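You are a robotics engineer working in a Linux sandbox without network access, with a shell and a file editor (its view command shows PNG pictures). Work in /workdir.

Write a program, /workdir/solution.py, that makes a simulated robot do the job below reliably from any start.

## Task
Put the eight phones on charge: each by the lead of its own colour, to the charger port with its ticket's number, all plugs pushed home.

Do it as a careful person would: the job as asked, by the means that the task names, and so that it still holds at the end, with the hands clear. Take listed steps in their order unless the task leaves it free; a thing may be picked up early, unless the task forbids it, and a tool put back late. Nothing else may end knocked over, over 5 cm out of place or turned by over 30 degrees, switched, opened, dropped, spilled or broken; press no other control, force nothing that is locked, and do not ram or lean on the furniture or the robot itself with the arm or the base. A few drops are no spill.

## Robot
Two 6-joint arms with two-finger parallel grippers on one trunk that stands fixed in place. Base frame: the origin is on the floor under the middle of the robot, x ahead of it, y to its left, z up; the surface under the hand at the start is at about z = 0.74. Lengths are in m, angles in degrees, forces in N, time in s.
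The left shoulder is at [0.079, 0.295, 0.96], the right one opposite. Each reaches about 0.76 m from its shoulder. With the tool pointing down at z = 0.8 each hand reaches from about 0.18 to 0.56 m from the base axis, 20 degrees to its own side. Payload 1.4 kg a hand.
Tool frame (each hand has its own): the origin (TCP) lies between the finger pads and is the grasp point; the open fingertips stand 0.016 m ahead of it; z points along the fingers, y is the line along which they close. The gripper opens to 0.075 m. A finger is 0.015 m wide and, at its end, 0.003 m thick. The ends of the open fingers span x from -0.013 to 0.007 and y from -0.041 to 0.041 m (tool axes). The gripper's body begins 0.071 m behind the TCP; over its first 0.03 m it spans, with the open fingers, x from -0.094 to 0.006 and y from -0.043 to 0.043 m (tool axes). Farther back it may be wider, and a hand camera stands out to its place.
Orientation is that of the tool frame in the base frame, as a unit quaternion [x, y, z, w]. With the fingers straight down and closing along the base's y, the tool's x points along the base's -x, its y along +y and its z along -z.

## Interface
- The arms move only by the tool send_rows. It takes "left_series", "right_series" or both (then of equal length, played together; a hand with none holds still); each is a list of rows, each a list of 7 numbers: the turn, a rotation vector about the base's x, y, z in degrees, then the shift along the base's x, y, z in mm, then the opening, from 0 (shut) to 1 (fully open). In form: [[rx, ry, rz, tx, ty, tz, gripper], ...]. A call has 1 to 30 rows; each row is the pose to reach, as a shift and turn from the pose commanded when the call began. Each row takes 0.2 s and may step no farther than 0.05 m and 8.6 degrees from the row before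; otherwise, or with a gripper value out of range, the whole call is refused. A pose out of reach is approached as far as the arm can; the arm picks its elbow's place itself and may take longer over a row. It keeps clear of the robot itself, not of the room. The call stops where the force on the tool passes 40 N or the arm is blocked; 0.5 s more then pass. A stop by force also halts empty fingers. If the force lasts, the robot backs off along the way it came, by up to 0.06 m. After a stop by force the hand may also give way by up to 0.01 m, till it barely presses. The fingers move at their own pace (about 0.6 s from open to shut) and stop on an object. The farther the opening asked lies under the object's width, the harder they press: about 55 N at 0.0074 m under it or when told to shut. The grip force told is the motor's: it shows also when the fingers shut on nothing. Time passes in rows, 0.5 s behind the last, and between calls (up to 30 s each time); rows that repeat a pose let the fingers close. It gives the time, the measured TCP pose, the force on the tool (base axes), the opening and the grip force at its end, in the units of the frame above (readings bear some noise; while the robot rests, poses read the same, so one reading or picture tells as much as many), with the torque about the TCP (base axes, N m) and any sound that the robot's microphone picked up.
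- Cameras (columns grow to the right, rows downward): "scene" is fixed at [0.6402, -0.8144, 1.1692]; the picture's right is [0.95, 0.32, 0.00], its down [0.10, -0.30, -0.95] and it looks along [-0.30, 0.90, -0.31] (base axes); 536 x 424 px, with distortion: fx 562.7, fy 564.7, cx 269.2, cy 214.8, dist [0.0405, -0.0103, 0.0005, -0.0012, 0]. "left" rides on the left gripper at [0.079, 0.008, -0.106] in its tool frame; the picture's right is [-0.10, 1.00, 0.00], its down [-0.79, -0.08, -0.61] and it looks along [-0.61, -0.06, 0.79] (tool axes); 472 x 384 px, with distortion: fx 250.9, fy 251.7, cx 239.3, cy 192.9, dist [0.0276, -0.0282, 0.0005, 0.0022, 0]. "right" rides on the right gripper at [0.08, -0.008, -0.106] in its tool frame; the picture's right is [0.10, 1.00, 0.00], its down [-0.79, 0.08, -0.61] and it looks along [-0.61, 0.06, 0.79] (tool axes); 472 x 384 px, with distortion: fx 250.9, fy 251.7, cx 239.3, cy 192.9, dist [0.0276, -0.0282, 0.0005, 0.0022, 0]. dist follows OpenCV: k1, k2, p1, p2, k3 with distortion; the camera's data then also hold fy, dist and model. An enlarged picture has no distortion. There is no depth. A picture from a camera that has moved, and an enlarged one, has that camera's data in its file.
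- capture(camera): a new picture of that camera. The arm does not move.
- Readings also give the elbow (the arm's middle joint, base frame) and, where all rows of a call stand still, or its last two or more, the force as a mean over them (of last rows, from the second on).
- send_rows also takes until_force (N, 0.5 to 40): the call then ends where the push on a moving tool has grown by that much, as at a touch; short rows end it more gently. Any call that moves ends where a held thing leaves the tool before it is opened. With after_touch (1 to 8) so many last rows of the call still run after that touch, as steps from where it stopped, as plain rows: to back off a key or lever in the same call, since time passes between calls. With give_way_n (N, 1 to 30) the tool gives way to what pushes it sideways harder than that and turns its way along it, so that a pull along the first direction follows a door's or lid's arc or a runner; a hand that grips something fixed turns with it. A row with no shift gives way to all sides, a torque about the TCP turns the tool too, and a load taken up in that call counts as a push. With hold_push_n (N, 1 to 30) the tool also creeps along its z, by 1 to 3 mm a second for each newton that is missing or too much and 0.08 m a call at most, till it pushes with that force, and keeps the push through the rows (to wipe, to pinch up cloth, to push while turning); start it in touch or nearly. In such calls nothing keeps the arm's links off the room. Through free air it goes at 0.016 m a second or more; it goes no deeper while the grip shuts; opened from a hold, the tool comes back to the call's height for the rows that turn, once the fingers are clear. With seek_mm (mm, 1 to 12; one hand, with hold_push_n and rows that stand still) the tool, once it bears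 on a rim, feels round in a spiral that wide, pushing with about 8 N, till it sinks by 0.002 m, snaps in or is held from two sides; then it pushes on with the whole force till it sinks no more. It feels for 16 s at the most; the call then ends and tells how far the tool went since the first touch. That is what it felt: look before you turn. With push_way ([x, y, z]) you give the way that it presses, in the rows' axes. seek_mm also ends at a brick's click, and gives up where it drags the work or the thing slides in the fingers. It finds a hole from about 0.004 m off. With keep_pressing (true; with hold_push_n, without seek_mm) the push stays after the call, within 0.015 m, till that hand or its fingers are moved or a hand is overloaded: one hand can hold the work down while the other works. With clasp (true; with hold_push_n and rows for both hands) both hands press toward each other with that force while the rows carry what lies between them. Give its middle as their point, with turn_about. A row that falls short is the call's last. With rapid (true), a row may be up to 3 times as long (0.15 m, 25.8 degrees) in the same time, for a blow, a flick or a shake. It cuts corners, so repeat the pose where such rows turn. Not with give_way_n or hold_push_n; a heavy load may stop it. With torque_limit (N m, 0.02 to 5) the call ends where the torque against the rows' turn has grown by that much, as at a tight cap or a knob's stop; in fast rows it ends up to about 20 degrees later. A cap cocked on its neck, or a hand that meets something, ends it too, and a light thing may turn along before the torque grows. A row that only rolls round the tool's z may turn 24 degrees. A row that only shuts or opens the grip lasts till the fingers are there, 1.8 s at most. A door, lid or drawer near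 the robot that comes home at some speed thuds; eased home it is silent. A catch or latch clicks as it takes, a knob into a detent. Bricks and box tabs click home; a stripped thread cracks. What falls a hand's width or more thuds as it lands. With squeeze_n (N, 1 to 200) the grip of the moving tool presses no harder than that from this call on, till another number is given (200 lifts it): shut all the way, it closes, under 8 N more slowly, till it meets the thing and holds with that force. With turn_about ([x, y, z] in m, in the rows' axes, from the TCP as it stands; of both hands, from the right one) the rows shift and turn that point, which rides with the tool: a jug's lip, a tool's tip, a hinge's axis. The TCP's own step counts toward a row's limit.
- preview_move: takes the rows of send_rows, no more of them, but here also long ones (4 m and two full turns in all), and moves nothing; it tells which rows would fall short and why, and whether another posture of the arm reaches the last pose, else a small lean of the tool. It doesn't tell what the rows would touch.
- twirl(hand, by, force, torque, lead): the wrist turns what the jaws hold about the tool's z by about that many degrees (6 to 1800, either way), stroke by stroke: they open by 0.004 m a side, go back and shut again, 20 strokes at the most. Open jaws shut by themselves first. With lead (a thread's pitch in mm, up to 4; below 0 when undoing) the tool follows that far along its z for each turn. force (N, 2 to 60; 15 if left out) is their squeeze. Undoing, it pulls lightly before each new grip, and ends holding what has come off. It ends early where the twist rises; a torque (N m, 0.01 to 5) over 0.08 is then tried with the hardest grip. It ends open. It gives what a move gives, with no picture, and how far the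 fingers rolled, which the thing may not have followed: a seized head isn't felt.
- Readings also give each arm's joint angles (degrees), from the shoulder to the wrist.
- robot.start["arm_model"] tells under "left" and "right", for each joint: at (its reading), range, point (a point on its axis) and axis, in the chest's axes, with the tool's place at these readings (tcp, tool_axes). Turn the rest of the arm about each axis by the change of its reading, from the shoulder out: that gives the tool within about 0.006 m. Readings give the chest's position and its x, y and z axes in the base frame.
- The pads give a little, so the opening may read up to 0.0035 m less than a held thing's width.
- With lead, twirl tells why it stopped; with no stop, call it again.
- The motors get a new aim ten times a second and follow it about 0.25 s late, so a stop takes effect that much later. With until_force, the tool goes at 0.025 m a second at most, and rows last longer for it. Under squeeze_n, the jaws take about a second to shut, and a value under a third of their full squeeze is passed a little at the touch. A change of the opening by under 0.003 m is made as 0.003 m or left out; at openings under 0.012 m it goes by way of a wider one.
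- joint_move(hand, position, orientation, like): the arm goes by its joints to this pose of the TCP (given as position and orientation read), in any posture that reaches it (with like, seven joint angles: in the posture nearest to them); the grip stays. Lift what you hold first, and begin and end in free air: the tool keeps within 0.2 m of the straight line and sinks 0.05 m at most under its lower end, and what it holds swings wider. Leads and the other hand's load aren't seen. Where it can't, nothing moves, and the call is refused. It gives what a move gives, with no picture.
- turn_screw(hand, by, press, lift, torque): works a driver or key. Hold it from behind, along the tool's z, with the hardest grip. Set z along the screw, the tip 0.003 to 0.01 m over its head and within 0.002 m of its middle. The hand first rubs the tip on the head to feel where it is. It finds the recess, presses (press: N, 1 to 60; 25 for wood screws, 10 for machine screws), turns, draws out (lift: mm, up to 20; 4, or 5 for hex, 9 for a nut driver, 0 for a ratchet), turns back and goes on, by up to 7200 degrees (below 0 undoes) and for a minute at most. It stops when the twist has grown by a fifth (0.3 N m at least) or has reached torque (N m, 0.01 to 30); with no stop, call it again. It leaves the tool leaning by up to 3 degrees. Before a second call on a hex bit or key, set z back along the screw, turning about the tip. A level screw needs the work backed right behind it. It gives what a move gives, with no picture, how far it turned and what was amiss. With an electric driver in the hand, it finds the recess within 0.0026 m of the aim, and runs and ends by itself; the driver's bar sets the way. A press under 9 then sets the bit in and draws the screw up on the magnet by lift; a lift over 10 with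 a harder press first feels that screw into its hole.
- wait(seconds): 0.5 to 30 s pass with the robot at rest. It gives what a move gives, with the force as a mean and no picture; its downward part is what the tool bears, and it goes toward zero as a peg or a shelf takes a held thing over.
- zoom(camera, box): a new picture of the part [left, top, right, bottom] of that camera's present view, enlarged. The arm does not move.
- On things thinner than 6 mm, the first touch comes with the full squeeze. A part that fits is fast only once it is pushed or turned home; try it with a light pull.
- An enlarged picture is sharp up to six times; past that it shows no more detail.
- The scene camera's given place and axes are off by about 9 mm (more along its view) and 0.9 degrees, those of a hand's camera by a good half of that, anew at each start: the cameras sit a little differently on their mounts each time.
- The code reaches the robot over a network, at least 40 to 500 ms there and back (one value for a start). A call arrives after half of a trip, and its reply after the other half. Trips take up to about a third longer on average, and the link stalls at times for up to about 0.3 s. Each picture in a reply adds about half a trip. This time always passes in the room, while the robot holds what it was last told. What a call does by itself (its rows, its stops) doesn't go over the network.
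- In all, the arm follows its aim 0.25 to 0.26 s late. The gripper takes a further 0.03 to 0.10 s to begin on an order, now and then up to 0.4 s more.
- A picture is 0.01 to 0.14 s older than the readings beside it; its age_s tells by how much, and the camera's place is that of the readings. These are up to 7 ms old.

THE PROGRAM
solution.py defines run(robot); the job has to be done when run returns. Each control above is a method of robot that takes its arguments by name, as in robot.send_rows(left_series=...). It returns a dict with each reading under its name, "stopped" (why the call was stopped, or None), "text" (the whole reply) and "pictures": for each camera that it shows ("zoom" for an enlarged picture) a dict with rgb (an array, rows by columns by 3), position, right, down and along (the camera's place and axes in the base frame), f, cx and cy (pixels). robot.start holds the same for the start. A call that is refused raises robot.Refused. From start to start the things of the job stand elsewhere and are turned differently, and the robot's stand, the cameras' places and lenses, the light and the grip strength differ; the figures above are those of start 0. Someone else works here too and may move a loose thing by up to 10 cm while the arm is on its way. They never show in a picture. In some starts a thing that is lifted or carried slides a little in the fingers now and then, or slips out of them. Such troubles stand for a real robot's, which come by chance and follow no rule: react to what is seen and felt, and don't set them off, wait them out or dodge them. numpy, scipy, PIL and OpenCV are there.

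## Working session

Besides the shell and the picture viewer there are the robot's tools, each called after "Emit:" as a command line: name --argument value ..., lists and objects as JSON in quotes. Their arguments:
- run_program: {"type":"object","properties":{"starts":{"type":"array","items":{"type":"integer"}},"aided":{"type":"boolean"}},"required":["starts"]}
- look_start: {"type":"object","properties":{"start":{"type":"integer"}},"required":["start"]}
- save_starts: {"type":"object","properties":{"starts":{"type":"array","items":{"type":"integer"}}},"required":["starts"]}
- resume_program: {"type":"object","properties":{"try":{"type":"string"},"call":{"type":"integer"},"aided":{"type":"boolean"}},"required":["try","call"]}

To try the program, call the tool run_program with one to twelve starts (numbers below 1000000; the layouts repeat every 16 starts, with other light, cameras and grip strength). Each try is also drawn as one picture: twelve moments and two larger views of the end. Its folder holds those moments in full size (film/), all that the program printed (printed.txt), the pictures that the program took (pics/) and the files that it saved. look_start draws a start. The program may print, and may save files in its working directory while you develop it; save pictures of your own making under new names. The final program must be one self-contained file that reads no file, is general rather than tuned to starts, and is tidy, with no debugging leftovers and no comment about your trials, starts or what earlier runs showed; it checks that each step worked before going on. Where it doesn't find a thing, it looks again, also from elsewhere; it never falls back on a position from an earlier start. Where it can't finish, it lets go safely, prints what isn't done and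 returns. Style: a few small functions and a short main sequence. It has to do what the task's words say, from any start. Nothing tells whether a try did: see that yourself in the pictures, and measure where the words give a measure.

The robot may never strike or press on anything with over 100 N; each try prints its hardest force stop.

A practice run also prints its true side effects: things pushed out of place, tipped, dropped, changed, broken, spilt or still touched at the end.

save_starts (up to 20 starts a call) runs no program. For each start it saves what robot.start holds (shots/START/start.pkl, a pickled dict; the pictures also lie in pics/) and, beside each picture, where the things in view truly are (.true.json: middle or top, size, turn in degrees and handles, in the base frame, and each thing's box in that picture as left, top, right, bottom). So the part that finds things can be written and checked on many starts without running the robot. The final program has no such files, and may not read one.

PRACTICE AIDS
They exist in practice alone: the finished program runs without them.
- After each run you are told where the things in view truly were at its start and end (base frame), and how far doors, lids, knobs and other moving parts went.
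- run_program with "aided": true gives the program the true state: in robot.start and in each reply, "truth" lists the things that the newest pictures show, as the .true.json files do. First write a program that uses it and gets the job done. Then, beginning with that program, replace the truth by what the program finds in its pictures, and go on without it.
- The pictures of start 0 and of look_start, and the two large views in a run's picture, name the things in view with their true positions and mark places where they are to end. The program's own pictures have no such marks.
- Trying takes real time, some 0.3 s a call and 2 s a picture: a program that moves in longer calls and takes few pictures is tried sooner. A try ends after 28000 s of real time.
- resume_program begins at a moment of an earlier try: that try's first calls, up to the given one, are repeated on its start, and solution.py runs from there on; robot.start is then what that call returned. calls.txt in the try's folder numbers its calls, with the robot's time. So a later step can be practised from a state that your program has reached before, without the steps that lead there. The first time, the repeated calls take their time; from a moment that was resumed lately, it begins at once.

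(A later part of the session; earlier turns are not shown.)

View /workdir/v/m_scene0.png

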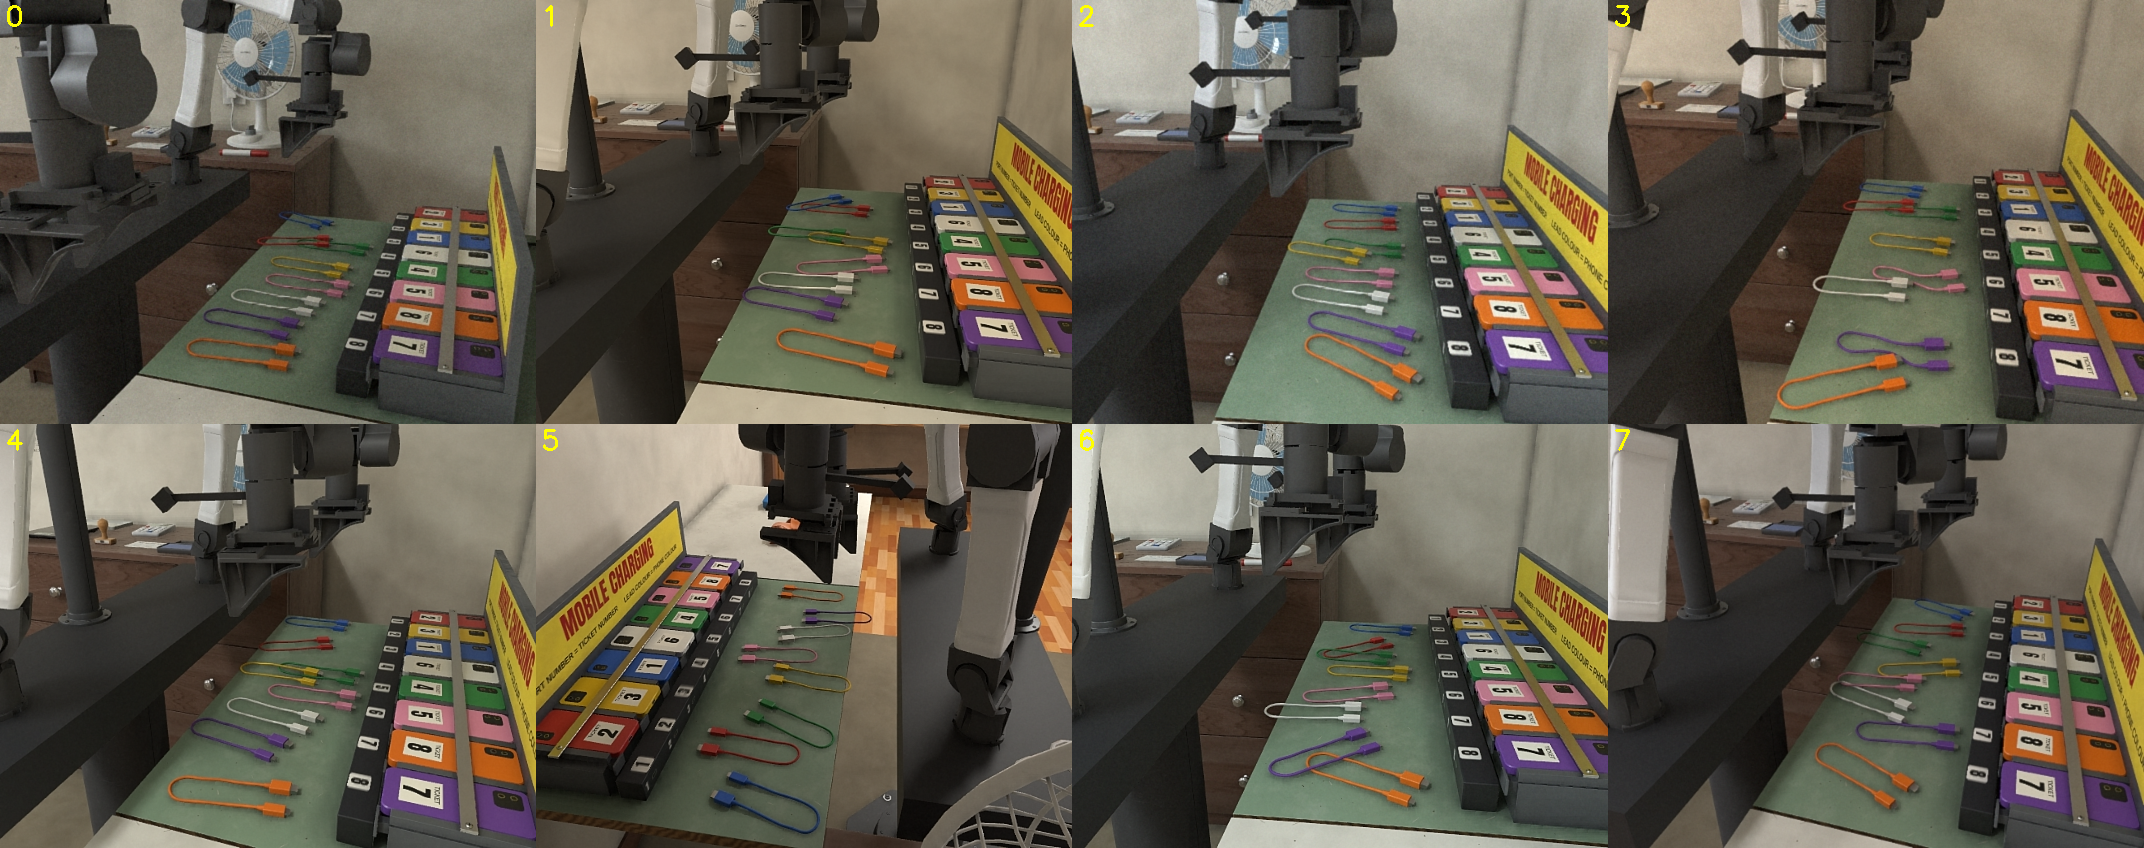

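View /workdir/v/m_left0.png

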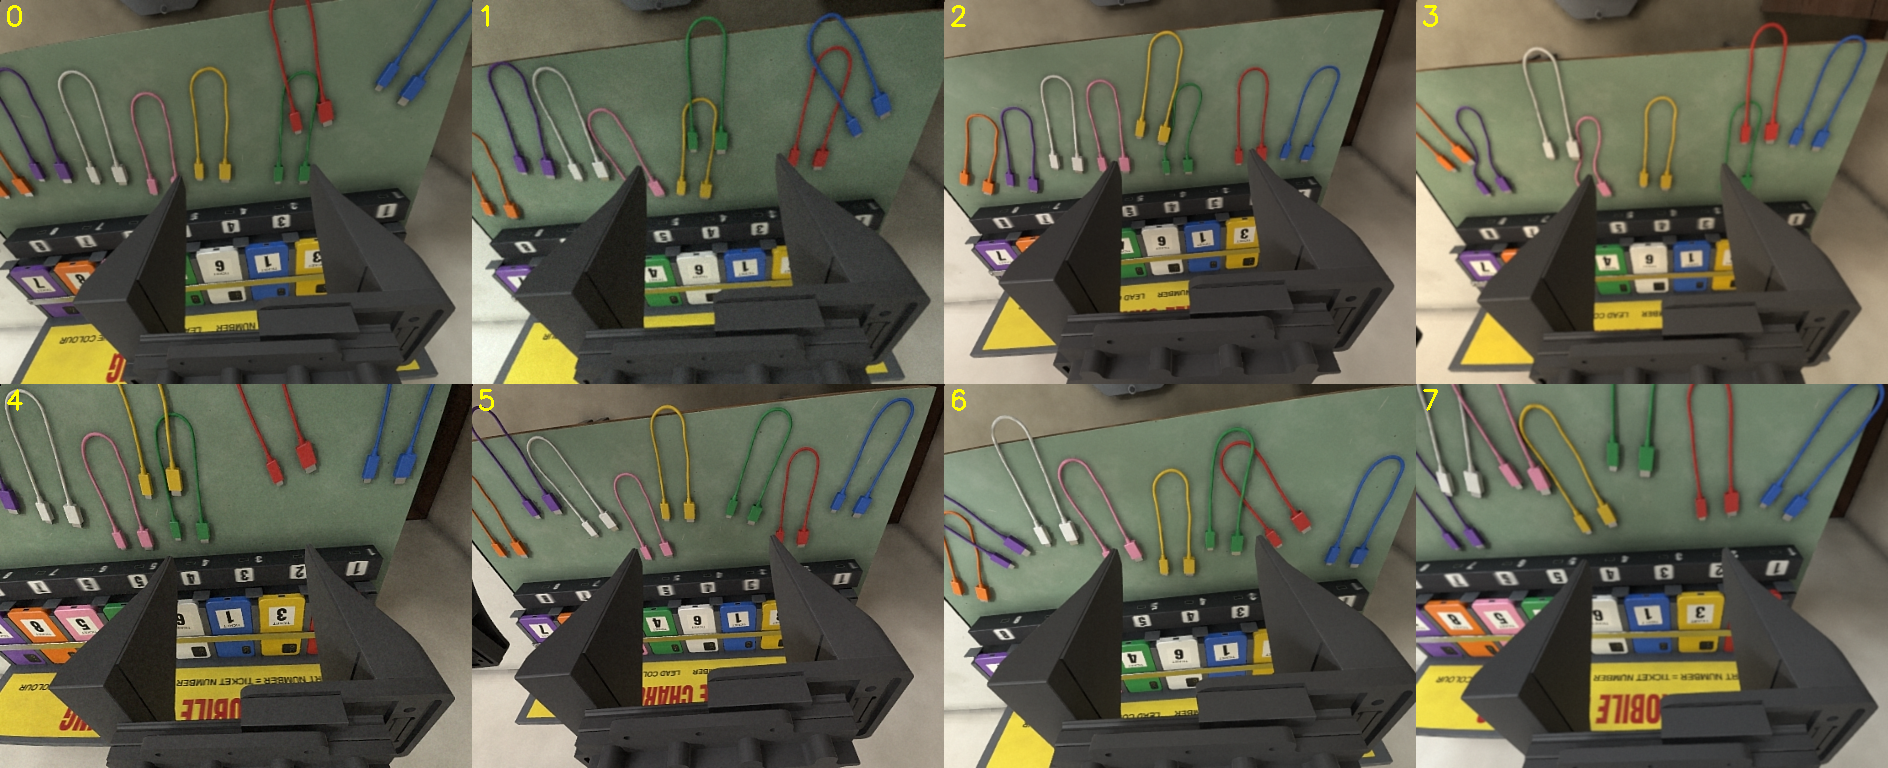

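View /workdir/v/m_scene1.png

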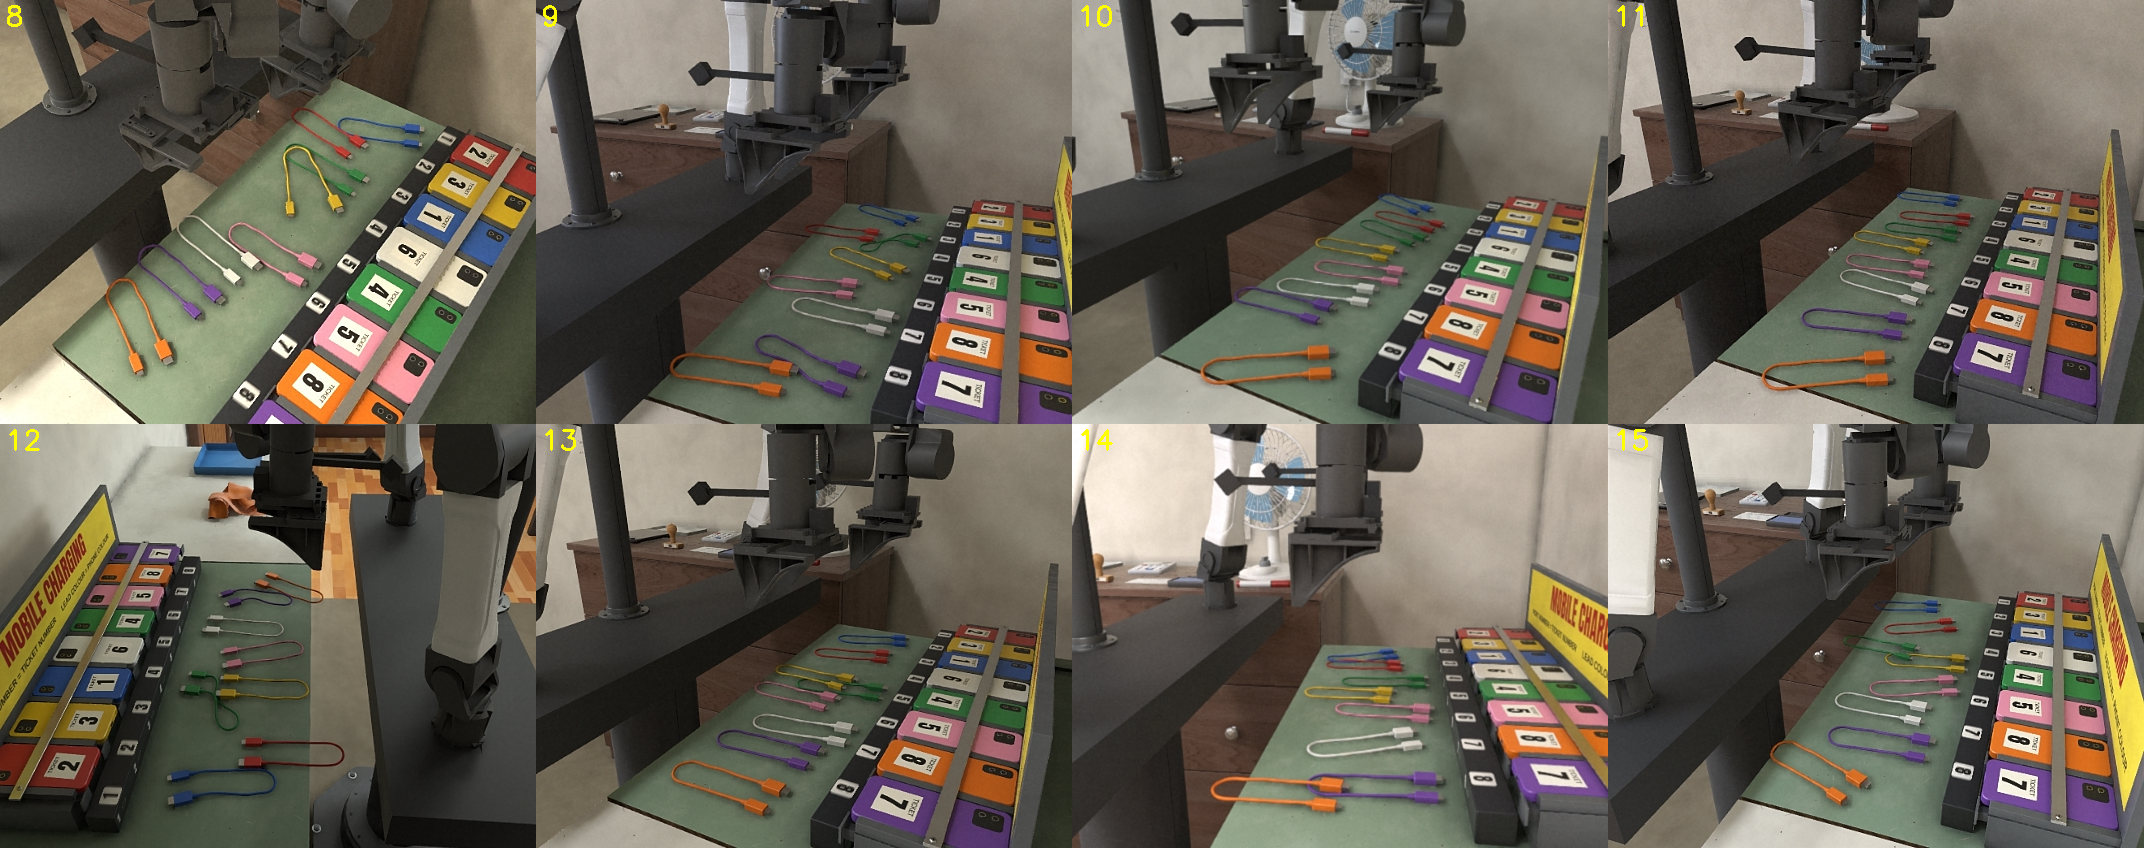

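View /workdir/v/m_left1.png

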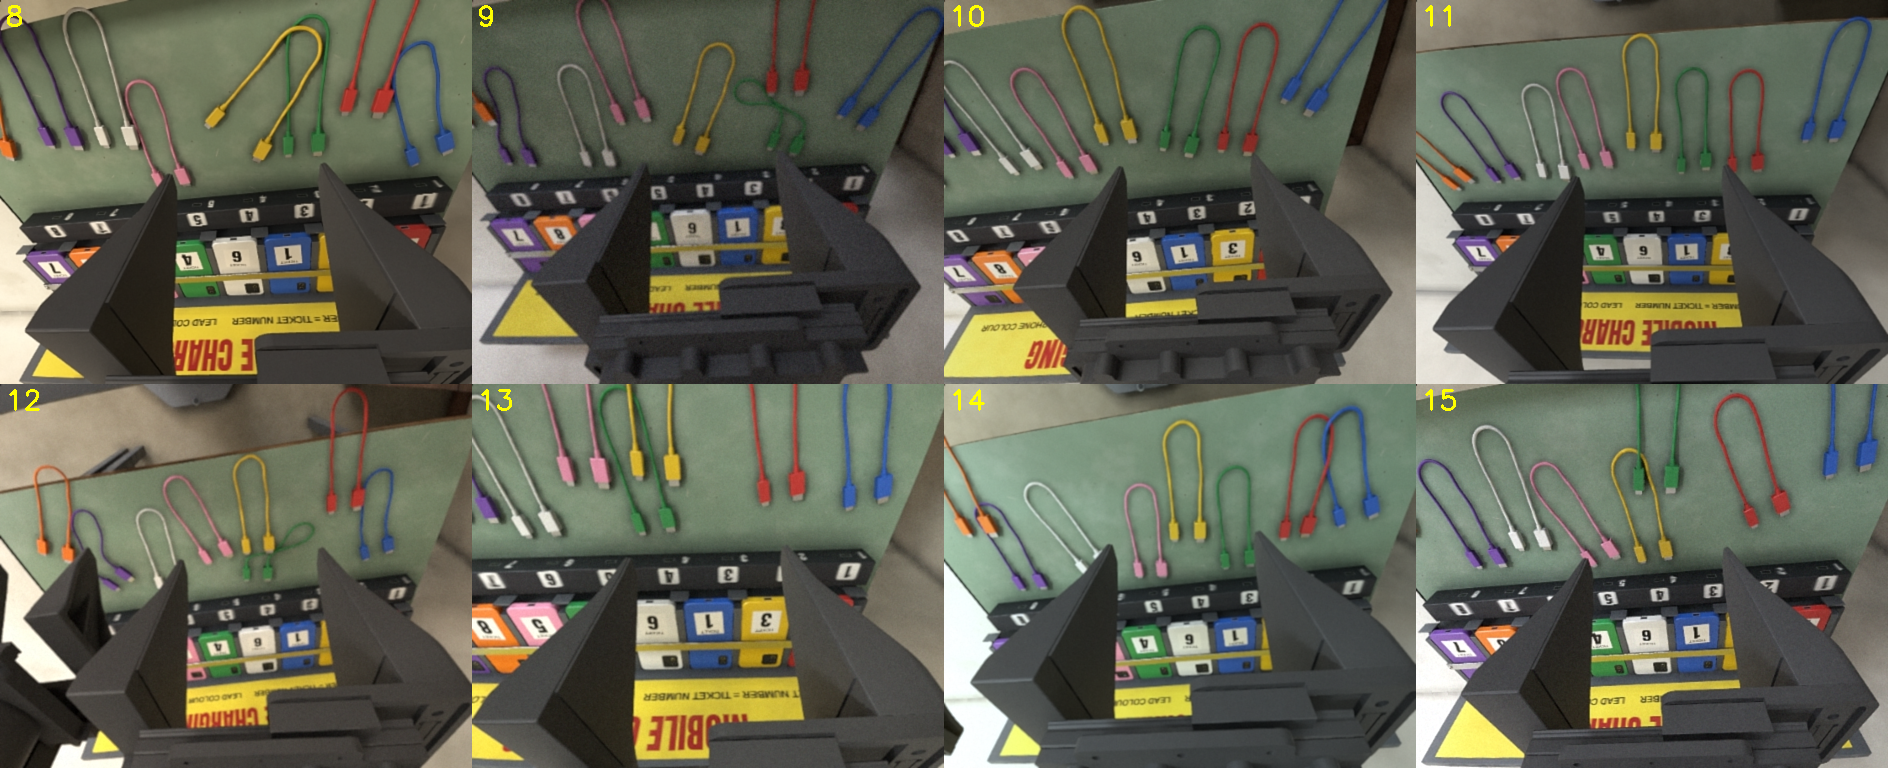

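```bash
cd /workdir; python3 -c "
import json,glob
names={}
for s in range(16):
    T={}
    for c in ['scene','left','right']:
        for t in json.load(open(f'shots/{s}/pics/000_{c}.true.json'))['things']:
            T[t['name']]=t
    print(s,len(T),' '.join('%s(%.3f,%.3f,%.3f,%d,%d)'%(n.split()[0][:2]+n.split()[1][0],*t['centre'],t['yaw']+90,t['tilt']) for n,t in T.items() if 'slim' in n))
    for n in T: names[n]=T[n]
print(list(names))
"
```

```text
0 16 res(0.381,0.290,0.745,13,88) yes(0.439,0.144,0.744,-9,90) bls(0.337,0.403,0.744,-30,90) whs(0.424,-0.018,0.744,-6,90) grs(0.461,0.265,0.744,-5,90)
1 16 res(0.420,0.266,0.744,-7,90) yes(0.455,0.090,0.744,-13,90) bls(0.380,0.343,0.745,34,88) whs(0.408,-0.066,0.744,0,90) grs(0.376,0.121,0.745,-5,88)
2 16 res(0.454,0.261,0.744,2,90) yes(0.382,0.095,0.744,-19,90) bls(0.452,0.344,0.744,-9,90) whs(0.426,-0.066,0.744,-13,90) grs(0.460,0.128,0.744,-1,90)
3 16 res(0.372,0.319,0.745,4,88) yes(0.446,0.152,0.744,-9,90) bls(0.381,0.401,0.744,-9,90) whs(0.380,0.002,0.744,-2,90) grs(0.465,0.296,0.744,0,90)
4 16 res(0.345,0.260,0.744,23,90) yes(0.347,0.094,0.744,-7,90) bls(0.350,0.377,0.744,-3,90) whs(0.371,-0.061,0.744,-10,90) grs(0.414,0.117,0.744,-3,90)
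5 16 res(0.454,0.265,0.744,-2,90) yes(0.383,0.075,0.744,-5,90) bls(0.395,0.352,0.744,-14,90) whs(0.404,-0.063,0.744,19,90) grs(0.388,0.184,0.744,-20,90)
6 16 res(0.420,0.265,0.744,34,90) yes(0.447,0.098,0.744,-5,90) bls(0.461,0.357,0.744,-9,90) whs(0.371,-0.066,0.744,1,90) grs(0.409,0.173,0.744,-4,90)
7 16 res(0.397,0.267,0.744,9,90) yes(0.410,0.098,0.744,18,90) bls(0.384,0.357,0.744,-27,90) whs(0.341,-0.067,0.744,-17,90) grs(0.322,0.159,0.744,-10,90)
8 16 res(0.336,0.269,0.744,-9,90) yes(0.335,0.104,0.744,-51,90) bls(0.426,0.362,0.744,26,90) whs(0.341,-0.058,0.744,-7,90) grs(0.387,0.196,0.744,-2,90)
9 16 res(0.322,0.336,0.744,0,90) yes(0.392,0.195,0.744,-25,90) bls(0.365,0.450,0.744,-27,90) whs(0.423,0.030,0.744,-3,90) grs(0.410,0.347,0.744,-18,90)
10 16 res(0.425,0.261,0.744,-11,90) yes(0.392,0.090,0.744,1,90) bls(0.363,0.349,0.744,-27,90) whs(0.426,-0.066,0.744,12,90) grs(0.412,0.177,0.744,-19,90)
11 16 res(0.446,0.261,0.744,8,90) yes(0.394,0.097,0.744,-4,90) bls(0.391,0.365,0.744,2,90) whs(0.444,-0.068,0.744,-6,90) grs(0.443,0.176,0.744,-1,90)
12 16 res(0.345,0.248,0.744,4,90) yes(0.399,0.106,0.744,-1,90) bls(0.450,0.316,0.744,18,90) whs(0.452,-0.068,0.744,-2,90) grs(0.460,0.099,0.744,-6,90)
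13 16 res(0.379,0.257,0.744,12,90) yes(0.342,0.106,0.745,-4,88) bls(0.388,0.365,0.744,17,90) whs(0.415,-0.063,0.744,7,90) grs(0.415,0.093,0.744,8,90)
14 16 res(0.430,0.270,0.744,-2,90) yes(0.409,0.102,0.744,-5,90) bls(0.420,0.346,0.744,22,90) whs(0.457,-0.062,0.744,18,90) grs(0.473,0.178,0.744,3,90)
15 16 res(0.379,0.265,0.744,25,90) yes(0.423,0.105,0.744,7,90) bls(0.319,0.351,0.744,12,90) whs(0.382,-0.073,0.744,0,90) grs(0.315,0.119,0.745,-9,88)
['red charging lead', 'red wide plug', 'red slim plug', 'yellow charging lead', 'yellow wide plug', 'yellow slim plug', 'blue charging lead', 'blue wide plug', 'blue slim plug', 'white charging lead', 'white wide plug', 'white slim plug', 'green charging lead', 'green wide plug', 'green slim plug', 'pink charging lead']
```

```bash
cd /workdir; cat > solution.py <<'E'
import numpy as np, pickle, time
from scipy.spatial.transform import Rotation as Rot
DOWN=Rot.from_quat([0,1,0,0])
def ori(pitch,yaw=0): return Rot.from_euler('z',yaw,degrees=True)*Rot.from_euler('y',-pitch,degrees=True)*DOWN
class Arm:
    def __init__(s,robot,side):
        s.r=robot;s.side=side;s.p=np.array(robot.start[side+'_position']);s.R=Rot.from_quat(robot.start[side+'_orientation']);s.g=1
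    def go(s,p,R,g=None,step=0.03,**kw):
        g=s.g if g is None else g
        d=np.array(p)-s.p; rv=(R*s.R.inv()).as_rotvec(degrees=True)
        n=int(max(1,np.ceil(np.linalg.norm(d)/step),np.ceil(np.linalg.norm(rv)/7)))
        rows=[list(map(float,[*(rv*k/n),*(d*1000*k/n),g])) for k in range(1,n+1)]
        o=s.r.send_rows(**{s.side+'_series':rows},**kw)
        s.p=np.array(p,float);s.R=R;s.g=g
        print(o['text']); print('PICS',list(o.get('pictures',{})), 'err',np.round((np.array(o[s.side+'_position'])-s.p)*1000,1), np.round((Rot.from_quat(o[s.side+'_orientation'])*R.inv()).as_rotvec(degrees=True),2))
        print([t['name'] for t in o.get('truth',[])] if isinstance(o.get('truth'),list) else o.get('truth'))
        return o
def run(robot):
    print(robot.start.keys()); print(robot.start.get('truth'))
    L=Arm(robot,'left')
    L.go([0.40,0.25,0.90],ori(30))
    L.go([0.46,0.25,0.83],ori(30))
    o=robot.capture(camera='left'); print(o['text'],o.get('truth'))
    o=robot.zoom(camera='left',box=[160,110,320,240]); print(o['text'],o.get('truth'),{k:v for k,v in o['pictures']['zoom'].items() if k!='rgb'},o['pictures']['zoom']['rgb'].shape)
    L.go([0.49,0.25,0.80],ori(30))
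    o=robot.zoom(camera='left',box=[160,110,320,240]); print(o['text'],o.get('truth'))
    o=robot.zoom(camera='left',box=[200,150,280,215]); print(o['text'],o.get('truth'))
    o=robot.zoom(camera='scene',box=[320,280,520,424]); print(o['text'],o.get('truth'))
    L.go([0.44,0.16,0.80],ori(0))
    o=robot.zoom(camera='left',box=[160,110,320,240]); print(o['text'],o.get('truth'))
E
```

```text
(no output)
```

Emit:
run_program --starts '[0]' --aided true

```text
start 0: the program ran to its end; ended at 6 s after 10 calls; force stops 0; side effects: none; picture: runs/003_start0/film.png
truly, at the start (base frame, m): red charging lead middle [0.295, 0.291, 0.743]; red wide plug middle [0.373, 0.329, 0.745], turned -77.0 degrees; red slim plug middle [0.381, 0.29, 0.745], turned -77.0 degrees; yellow charging lead middle [0.359, 0.176, 0.742]; yellow wide plug middle [0.446, 0.183, 0.745], turned -99.0 degrees; yellow slim plug middle [0.439, 0.144, 0.744], turned -99.0 degrees; blue charging lead middle [0.275, 0.461, 0.742]; blue wide plug middle [0.358, 0.437, 0.745], turned -120.0 degrees; blue slim plug middle [0.337, 0.403, 0.744], turned -120.0 degrees; white charging lead middle [0.343, 0.011, 0.742]; white wide plug middle [0.429, 0.022, 0.745], turned -96.0 degrees; white slim plug middle [0.424, -0.018, 0.744], turned -96.0 degrees; green charging lead middle [0.379, 0.292, 0.742]; green wide plug middle [0.466, 0.304, 0.745], turned -95.0 degrees; green slim plug middle [0.461, 0.265, 0.744], turned -95.0 degrees; pink charging lead middle [0.376, 0.092, 0.742]
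truly, at the end (base frame, m): red charging lead middle [0.295, 0.291, 0.743]; red wide plug middle [0.373, 0.329, 0.745], turned -77.0 degrees; red slim plug middle [0.381, 0.29, 0.745], turned -77.0 degrees; yellow charging lead middle [0.359, 0.176, 0.742]; yellow wide plug middle [0.446, 0.183, 0.745], turned -99.0 degrees; yellow slim plug middle [0.439, 0.144, 0.744], turned -99.0 degrees; blue charging lead middle [0.275, 0.461, 0.742]; blue wide plug middle [0.358, 0.437, 0.745], turned -120.0 degrees; blue slim plug middle [0.337, 0.403, 0.744], turned -120.0 degrees; white charging lead middle [0.343, 0.011, 0.742]; white wide plug middle [0.429, 0.022, 0.745], turned -96.0 degrees; white slim plug middle [0.424, -0.018, 0.744], turned -96.0 degrees; green charging lead middle [0.379, 0.292, 0.742]; green wide plug middle [0.466, 0.304, 0.745], turned -95.0 degrees; green slim plug middle [0.461, 0.265, 0.744], turned -95.0 degrees; pink charging lead middle [0.376, 0.092, 0.742]
 0.293, 0.742], [0.248, 0.265, 0.742], [0.362, 0.286, 0.746], [0.353, 0.324, 0.745]], 'top_z': 0.746}, {'name': 'red wide plug', 'centre': [0.373, 0.329, 0.745], 'size': [0.017, 0.01, 0.043], 'yaw': -77.0, 'tilt': 90, 'foot_top_z': [0.74, 0.749]}, {'name': 'red slim plug', 'centre': [0.381, 0.29, 0.745], 'size': [0.013, 0.008, 0.04], 'yaw': -77.0, 'tilt': 88, 'foot_top_z': [0.74, 0.75]}, {'name': 'yellow charging lead', 'centre': [0.359, 0.176, 0.742], 'corners': [[0.309, 0.167, 0.742], [0.42, 0.147, 0.744], [0.426, 0.186, 0.745], [0.311, 0.198, 0.742]], 'top_z': 0.745}, {'name': 'yellow wide plug', 'centre': [0.446, 0.183, 0.745], 'size': [0.017, 0.01, 0.043], 'yaw': -99.0, 'tilt': 90, 'foot_top_z': [0.74, 0.749]}, {'name': 'yellow slim plug', 'centre': [0.439, 0.144, 0.744], 'size':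 [0.013, 0.008, 0.04], 'yaw': -99.0, 'tilt': 90, 'foot_top_z': [0.74, 0.748]}, {'name': 'blue charging lead', 'centre': [0.275, 0.461, 0.742], 'corners': [[0.226, 0.475, 0.741], [0.32, 0.412, 0.744], [0.34, 0.447, 0.745], [0.241, 0.5, 0.742]], 'top_z': 0.745}, {'name': 'blue wide plug', 'centre': [0.358, 0.437, 0.745], 'size': [0.017, 0.01, 0.043], 'yaw': -120.0, 'tilt': 90, 'foot_top_z': [0.74, 0.749]}, {'name': 'blue slim plug', 'centre': [0.337, 0.403, 0.744], 'size': [0.013, 0.008, 0.04], 'yaw': -120.0, 'tilt': 90, 'foot_top_z': [0.74, 0.748]}, {'name': 'white charging lead', 'centre': [0.343, 0.011, 0.742], 'corners': [[0.291, 0.002, 0.742], [0.405, -0.016, 0.744], [0.409, 0.024, 0.745], [0.292, 0.031, 0.742]], 'top_z': 0.745}, {'name': 'white wide plug', 'centre': [0.429, 0.022, 0.745], 'size': [0.017, 0.01, 0.043], 'yaw': -96.0, 'tilt': 90, 'foot_top_z': [0.74, 0.749]}, {'name': 'white slim plug', 'centre': [0.424, -0.018, 0.744], 'size': [0.013, 0.008, 0.04], 'yaw': -96.0, 'tilt': 90, 'foot_top_z': [0.74, 0.748]}, {'name': 'green charging lead', 'centre': [0.379, 0.292, 0.742], 'corners': [[0.328, 0.283, 0.742], [0.442, 0.266, 0.744], [0.445, 0.306, 0.745], [0.328, 0.312, 0.742]], 'top_z': 0.745}, {'name': 'green wide plug', 'centre': [0.466, 0.304, 0.745], 'size': [0.017, 0.01, 0.043], 'yaw': -95.0, 'tilt': 90, 'foot_top_z': [0.74, 0.749]}, {'name': 'green slim plug', 'centre': [0.461, 0.265, 0.744], 'size': [0.013, 0.008, 0.04], 'yaw': -95.0, 'tilt': 90, 'foot_top_z': [0.74, 0.748]}, {'name': 'pink charging lead', 'centre': [0.376, 0.092, 0.742], 'corners': [[0.328, 0.081, 0.742], [0.438, 0.066, 0.744], [0.441, 0.106, 0.745], [0.329, 0.113, 0.742]], 'top_z': 0.745}]
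```

```bash
cd /workdir; ls -R runs/003_start0; cat runs/003_start0/calls.txt; cut -c1-400 runs/003_start0/printed.txt | head -150
```

```text
runs/003_start0:
calls.txt
film
film.png
pics
printed.txt
solution.py

runs/003_start0/film:
00_0s.png
01_0s.png
02_0s.png
03_6s.png
04_6s.png
05_6s.png
06_6s.png
07_6s.png
08_6s.png
09_6s.png
10_6s.png
11_6s.png

runs/003_start0/pics:
000_left.json
000_left.png
000_right.json
000_right.png
000_scene.json
000_scene.png
003_left.json
003_left.png
004_zoom.json
004_zoom.png
006_zoom.json
006_zoom.png
007_zoom.json
007_zoom.png
008_zoom.json
008_zoom.png
011_zoom.json
011_zoom.png
1 1.6 s send_rows
2 3.0 s send_rows
3 3.0 s capture
4 3.1 s zoom
5 4.1 s send_rows
6 4.2 s zoom
7 4.3 s zoom
8 4.4 s zoom
9 6.1 s send_rows
10 6.1 s zoom
dict_keys(['stopped', 'text', 'time_s', 'left_position', 'left_orientation', 'left_force', 'left_torque', 'left_width', 'left_grip_force', 'left_joint angles', 'left_elbow', 'right_position', 'right_orientation', 'right_force', 'right_torque', 'right_width', 'right_grip_force', 'right_joint angles', 'right_elbow', 'chest position', 'chest axes', 'truth', 'pictures', 'arm_model'])
[{'name': 'red charging lead', 'centre': [0.295, 0.291, 0.743], 'corners': [[0.242, 0.293, 0.742], [0.248, 0.265, 0.742], [0.362, 0.286, 0.746], [0.353, 0.324, 0.745]], 'top_z': 0.746}, {'name': 'red wide plug', 'centre': [0.373, 0.329, 0.745], 'size': [0.017, 0.01, 0.043], 'yaw': -77.0, 'tilt': 90, 'foot_top_z': [0.74, 0.749]}, {'name': 'red slim plug', 'centre': [0.381, 0.29, 0.745], 'size': [0.
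time_s: 1.6
left_position: [0.3986, 0.2496, 0.9005]
left_orientation: [-0.003, 0.966, -0.002, 0.258]
left_force: [1.6, -2.1, 0.2]
left_torque: [-0.01, 0.04, 0.03]
left_width: 0.0751
left_grip_force: 0.0
left_joint angles: [9.6, 1.5, 0.0, 123.9, 25.0, 94.6, 8.6]
left_elbow: [0.086, 0.2961, 1.2238]
right_position: [0.2898, -0.4187, 0.9673]
right_orientation: [0.001, 1.0, -0.005, 0.001]
right_force: [-0.5, -0.1, 0.8]
right_torque: [-0.01, -0.04, -0.01]
right_width: 0.0751
right_grip_force: 0.1
right_joint angles: [-23.2, 5.5, 0.0, 101.7, 72.5, 90.5, -23.0]
right_elbow: [0.102, -0.3179, 1.223]
left joints allow a turn about the tool's z of: [130.0, -110.0]
chest position: [-0.0002, 0.0001, 0.9598]
chest axes: [[1.0, 0.0, 0.0], [0.0, 1.0, 0.0], [0.0, 0.0, 1.0]]
PICS [] err [-1.4 -0.4  0.5] [-0.31  0.09  0.27]
['red charging lead', 'red wide plug', 'red slim plug', 'yellow charging lead', 'yellow wide plug', 'yellow slim plug', 'blue charging lead', 'blue wide plug', 'blue slim plug', 'white charging lead', 'white wide plug', 'white slim plug', 'green charging lead', 'green wide plug', 'green slim plug', 'pink charging lead']
time_s: 3.0
left_position: [0.4605, 0.2504, 0.8302]
left_orientation: [-0.003, 0.966, 0.0, 0.26]
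left_force: [-2.3, 0.0, 0.5]
left_torque: [-0.01, 0.06, -0.02]
left_width: 0.0751
left_grip_force: 0.0
left_joint angles: [7.9, 21.3, 0.0, 117.7, 11.1, 94.0, 7.2]
left_elbow: [0.1749, 0.2839, 1.206]
right_position: [0.2898, -0.4187, 0.9673]
right_orientation: [0.001, 1.0, -0.005, 0.001]
right_force: [0.8, 0.0, -0.1]
right_torque: [-0.02, 0.04, 0.0]
right_width: 0.0751
right_grip_force: 0.2
right_joint angles: [-23.2, 5.5, 0.0, 101.7, 72.5, 90.5, -23.0]
right_elbow: [0.102, -0.3179, 1.223]
left joints allow a turn about the tool's z of: [130.0, -110.0]
chest position: [-0.0002, 0.0001, 0.9598]
chest axes: [[1.0, 0.0, 0.0], [0.0, 1.0, 0.0], [0.0, 0.0, 1.0]]
PICS [] err [0.5 0.4 0.2] [-0.09 -0.13  0.33]
['red charging lead', 'red wide plug', 'red slim plug', 'yellow charging lead', 'yellow wide plug', 'yellow slim plug', 'blue charging lead', 'blue wide plug', 'blue slim plug', 'white charging lead', 'white wide plug', 'white slim plug', 'green charging lead', 'green wide plug', 'green slim plug', 'pink charging lead']
taken [{'name': 'red charging lead', 'centre': [0.295, 0.291, 0.743], 'corners': [[0.242, 0.293, 0.742], [0.248, 0.265, 0.742], [0.362, 0.286, 0.746], [0.353, 0.324, 0.745]], 'top_z': 0.746}, {'name': 'red wide plug', 'centre': [0.373, 0.329, 0.745], 'size': [0.017, 0.01, 0.043], 'yaw': -77.0, 'tilt': 90, 'foot_top_z': [0.74, 0.749]}, {'name': 'red slim plug', 'centre': [0.381, 0.29, 0.745], 'size
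2.96 times; it has an f, cx and cy of its own [{'name': 'red charging lead', 'centre': [0.295, 0.291, 0.743], 'corners': [[0.242, 0.293, 0.742], [0.248, 0.265, 0.742], [0.362, 0.286, 0.746], [0.353, 0.324, 0.745]], 'top_z': 0.746}, {'name': 'red wide plug', 'centre': [0.373, 0.329, 0.745], 'size': [0.017, 0.01, 0.043], 'yaw': -77.0, 'tilt': 90, 'foot_top_z': [0.74, 0.749]}, {'name': 'red slim plug
time_s: 4.1
left_position: [0.4904, 0.2501, 0.7994]
left_orientation: [-0.003, 0.966, 0.0, 0.259]
left_force: [-3.3, 1.0, 0.9]
left_torque: [0.01, 0.02, -0.01]
left_width: 0.0751
left_grip_force: 0.1
left_joint angles: [7.4, 30.7, 0.0, 111.7, 7.8, 93.7, 6.7]
left_elbow: [0.2132, 0.2801, 1.187]
right_position: [0.2898, -0.4187, 0.9673]
right_orientation: [0.001, 1.0, -0.005, 0.001]
right_force: [-0.1, -0.8, 0.5]
right_torque: [-0.03, -0.01, -0.01]
right_width: 0.0751
right_grip_force: 0.1
right_joint angles: [-23.2, 5.5, 0.0, 101.7, 72.5, 90.5, -23.0]
right_elbow: [0.102, -0.3179, 1.223]
left joints allow a turn about the tool's z of: [130.0, -110.0]
chest position: [-0.0002, 0.0001, 0.9598]
chest axes: [[1.0, 0.0, 0.0], [0.0, 1.0, 0.0], [0.0, 0.0, 1.0]]
PICS [] err [ 0.4  0.1 -0.6] [-0.09 -0.02  0.33]
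['red charging lead', 'red wide plug', 'red slim plug', 'yellow charging lead', 'yellow wide plug', 'yellow slim plug', 'blue charging lead', 'blue wide plug', 'blue slim plug', 'white charging lead', 'white wide plug', 'white slim plug', 'green charging lead', 'green wide plug', 'green slim plug', 'pink charging lead']
2.96 times; it has an f, cx and cy of its own [{'name': 'red charging lead', 'centre': [0.295, 0.291, 0.743], 'corners': [[0.242, 0.293, 0.742], [0.248, 0.265, 0.742], [0.362, 0.286, 0.746], [0.353, 0.324, 0.745]], 'top_z': 0.746}, {'name': 'red wide plug', 'centre': [0.373, 0.329, 0.745], 'size': [0.017, 0.01, 0.043], 'yaw': -77.0, 'tilt': 90, 'foot_top_z': [0.74, 0.749]}, {'name': 'red slim plug
5.90 times; it has an f, cx and cy of its own [{'name': 'red charging lead', 'centre': [0.295, 0.291, 0.743], 'corners': [[0.242, 0.293, 0.742], [0.248, 0.265, 0.742], [0.362, 0.286, 0.746], [0.353, 0.324, 0.745]], 'top_z': 0.746}, {'name': 'red wide plug', 'centre': [0.373, 0.329, 0.745], 'size': [0.017, 0.01, 0.043], 'yaw': -77.0, 'tilt': 90, 'foot_top_z': [0.74, 0.749]}, {'name': 'red slim plug
2.70 times; it has an f, cx and cy of its own [{'name': 'red charging lead', 'centre': [0.295, 0.291, 0.743], 'corners': [[0.242, 0.293, 0.742], [0.248, 0.265, 0.742], [0.362, 0.286, 0.746], [0.353, 0.324, 0.745]], 'top_z': 0.746}, {'name': 'red wide plug', 'centre': [0.373, 0.329, 0.745], 'size': [0.017, 0.01, 0.043], 'yaw': -77.0, 'tilt': 90, 'foot_top_z': [0.74, 0.749]}, {'name': 'red slim plug
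time_s: 6.1
left_position: [0.4405, 0.1603, 0.8015]
left_orientation: [0.003, 1.0, 0.003, 0.001]
left_force: [-3.9, 1.8, 0.8]
left_torque: [0.01, -0.01, 0.0]
left_width: 0.0751
left_grip_force: 0.0
left_joint angles: [18.4, 47.3, 0.0, 79.1, 53.6, 90.3, 18.1]
left_elbow: [0.2632, 0.2332, 1.1392]
right_position: [0.2898, -0.4188, 0.9673]
right_orientation: [0.002, 1.0, -0.005, 0.001]
right_force: [0.6, 0.2, -0.4]
right_torque: [-0.01, 0.03, 0.01]
right_width: 0.0751
right_grip_force: 0.1
right_joint angles: [-23.2, 5.5, 0.0, 101.7, 72.5, 90.5, -23.0]
right_elbow: [0.102, -0.3179, 1.223]
left joints allow a turn about the tool's z of: [140.0, -100.0]
chest position: [-0.0002, 0.0001, 0.9598]
chest axes: [[1.0, 0.0, 0.0], [0.0, 1.0, 0.0], [0.0, 0.0, 1.0]]
PICS [] err [0.5 0.3 1.5] [ 0.34 -0.11 -0.34]
['red charging lead', 'red wide plug', 'red slim plug', 'yellow charging lead', 'yellow wide plug', 'yellow slim plug', 'blue charging lead', 'blue wide plug', 'blue slim plug', 'white charging lead', 'white wide plug', 'white slim plug', 'green charging lead', 'green wide plug', 'green slim plug', 'pink charging lead']
2.96 times; it has an f, cx and cy of its own [{'name': 'red charging lead', 'centre': [0.295, 0.291, 0.743], 'corners': [[0.242, 0.293, 0.742], [0.248, 0.265, 0.742], [0.362, 0.286, 0.746], [0.353, 0.324, 0.745]], 'top_z': 0.746}, {'name': 'red wide plug', 'centre': [0.373, 0.329, 0.745], 'size': [0.017, 0.01, 0.043], 'yaw': -77.0, 'tilt': 90, 'foot_top_z': [0.74, 0.749]}, {'name': 'red slim plug
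```

```bash
cd /workdir; cat > m.py <<'E'
import sys,cv2,numpy as np
# usage: m.py out cols scale rot files...
out,cols,sc,rot=sys.argv[1],int(sys.argv[2]),float(sys.argv[3]),int(sys.argv[4])
ims=[]
for f in sys.argv[5:]:
    im=cv2.imread(f)
    if rot: im=im[::-1,::-1].copy()
    if sc!=1: im=cv2.resize(im,None,fx=sc,fy=sc,interpolation=cv2.INTER_CUBIC if sc>1 else cv2.INTER_AREA)
    cv2.putText(im,f.split('/')[-1][:-4],(5,15),0,0.5,(0,255,255),1); ims.append(im)
H=max(i.shape[0] for i in ims);W=max(i.shape[1] for i in ims)
ims=[cv2.copyMakeBorder(i,0,H-i.shape[0],0,W-i.shape[1],0) for i in ims]
while len(ims)%cols: ims.append(ims[0]*0)
cv2.imwrite(out,np.vstack([np.hstack(ims[i:i+cols]) for i in range(0,len(ims),cols)]))
E
P=runs/003_start0/pics; python3 m.py v/a.png 3 1.3 1 $P/003_left.png $P/*zoom.png; cat $P/004_zoom.json; echo; cat $P/003_left.json; python3 -c "
import cv2,glob
for f in sorted(glob.glob('$P/*zoom.png')): print(f,cv2.imread(f).shape)"
```

```text
{"position": [0.3386, 0.257, 0.8829], "right": [0.0783, 0.9958, 0.0461], "down": [0.3751, -0.0723, 0.9242], "along": [0.9237, -0.0551, -0.3792], "f": 741.9, "cx": 234.4, "cy": 243.9, "age_s": 0.023}
{"position": [0.3386, 0.2569, 0.8829], "right": [0.0782, 0.9958, 0.0462], "down": [0.375, -0.0723, 0.9242], "along": [0.9237, -0.055, -0.3791], "f": 250.9, "cx": 239.3, "cy": 192.9, "fy": 251.7, "dist": [0.0276, -0.0282, 0.0005, 0.0022, 0], "model": "radial", "age_s": 0.033}runs/003_start0/pics/004_zoom.png (383, 472, 3)
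runs/003_start0/pics/006_zoom.png (383, 472, 3)
runs/003_start0/pics/007_zoom.png (383, 472, 3)
runs/003_start0/pics/008_zoom.png (421, 536, 3)
runs/003_start0/pics/011_zoom.png (383, 472, 3)
```

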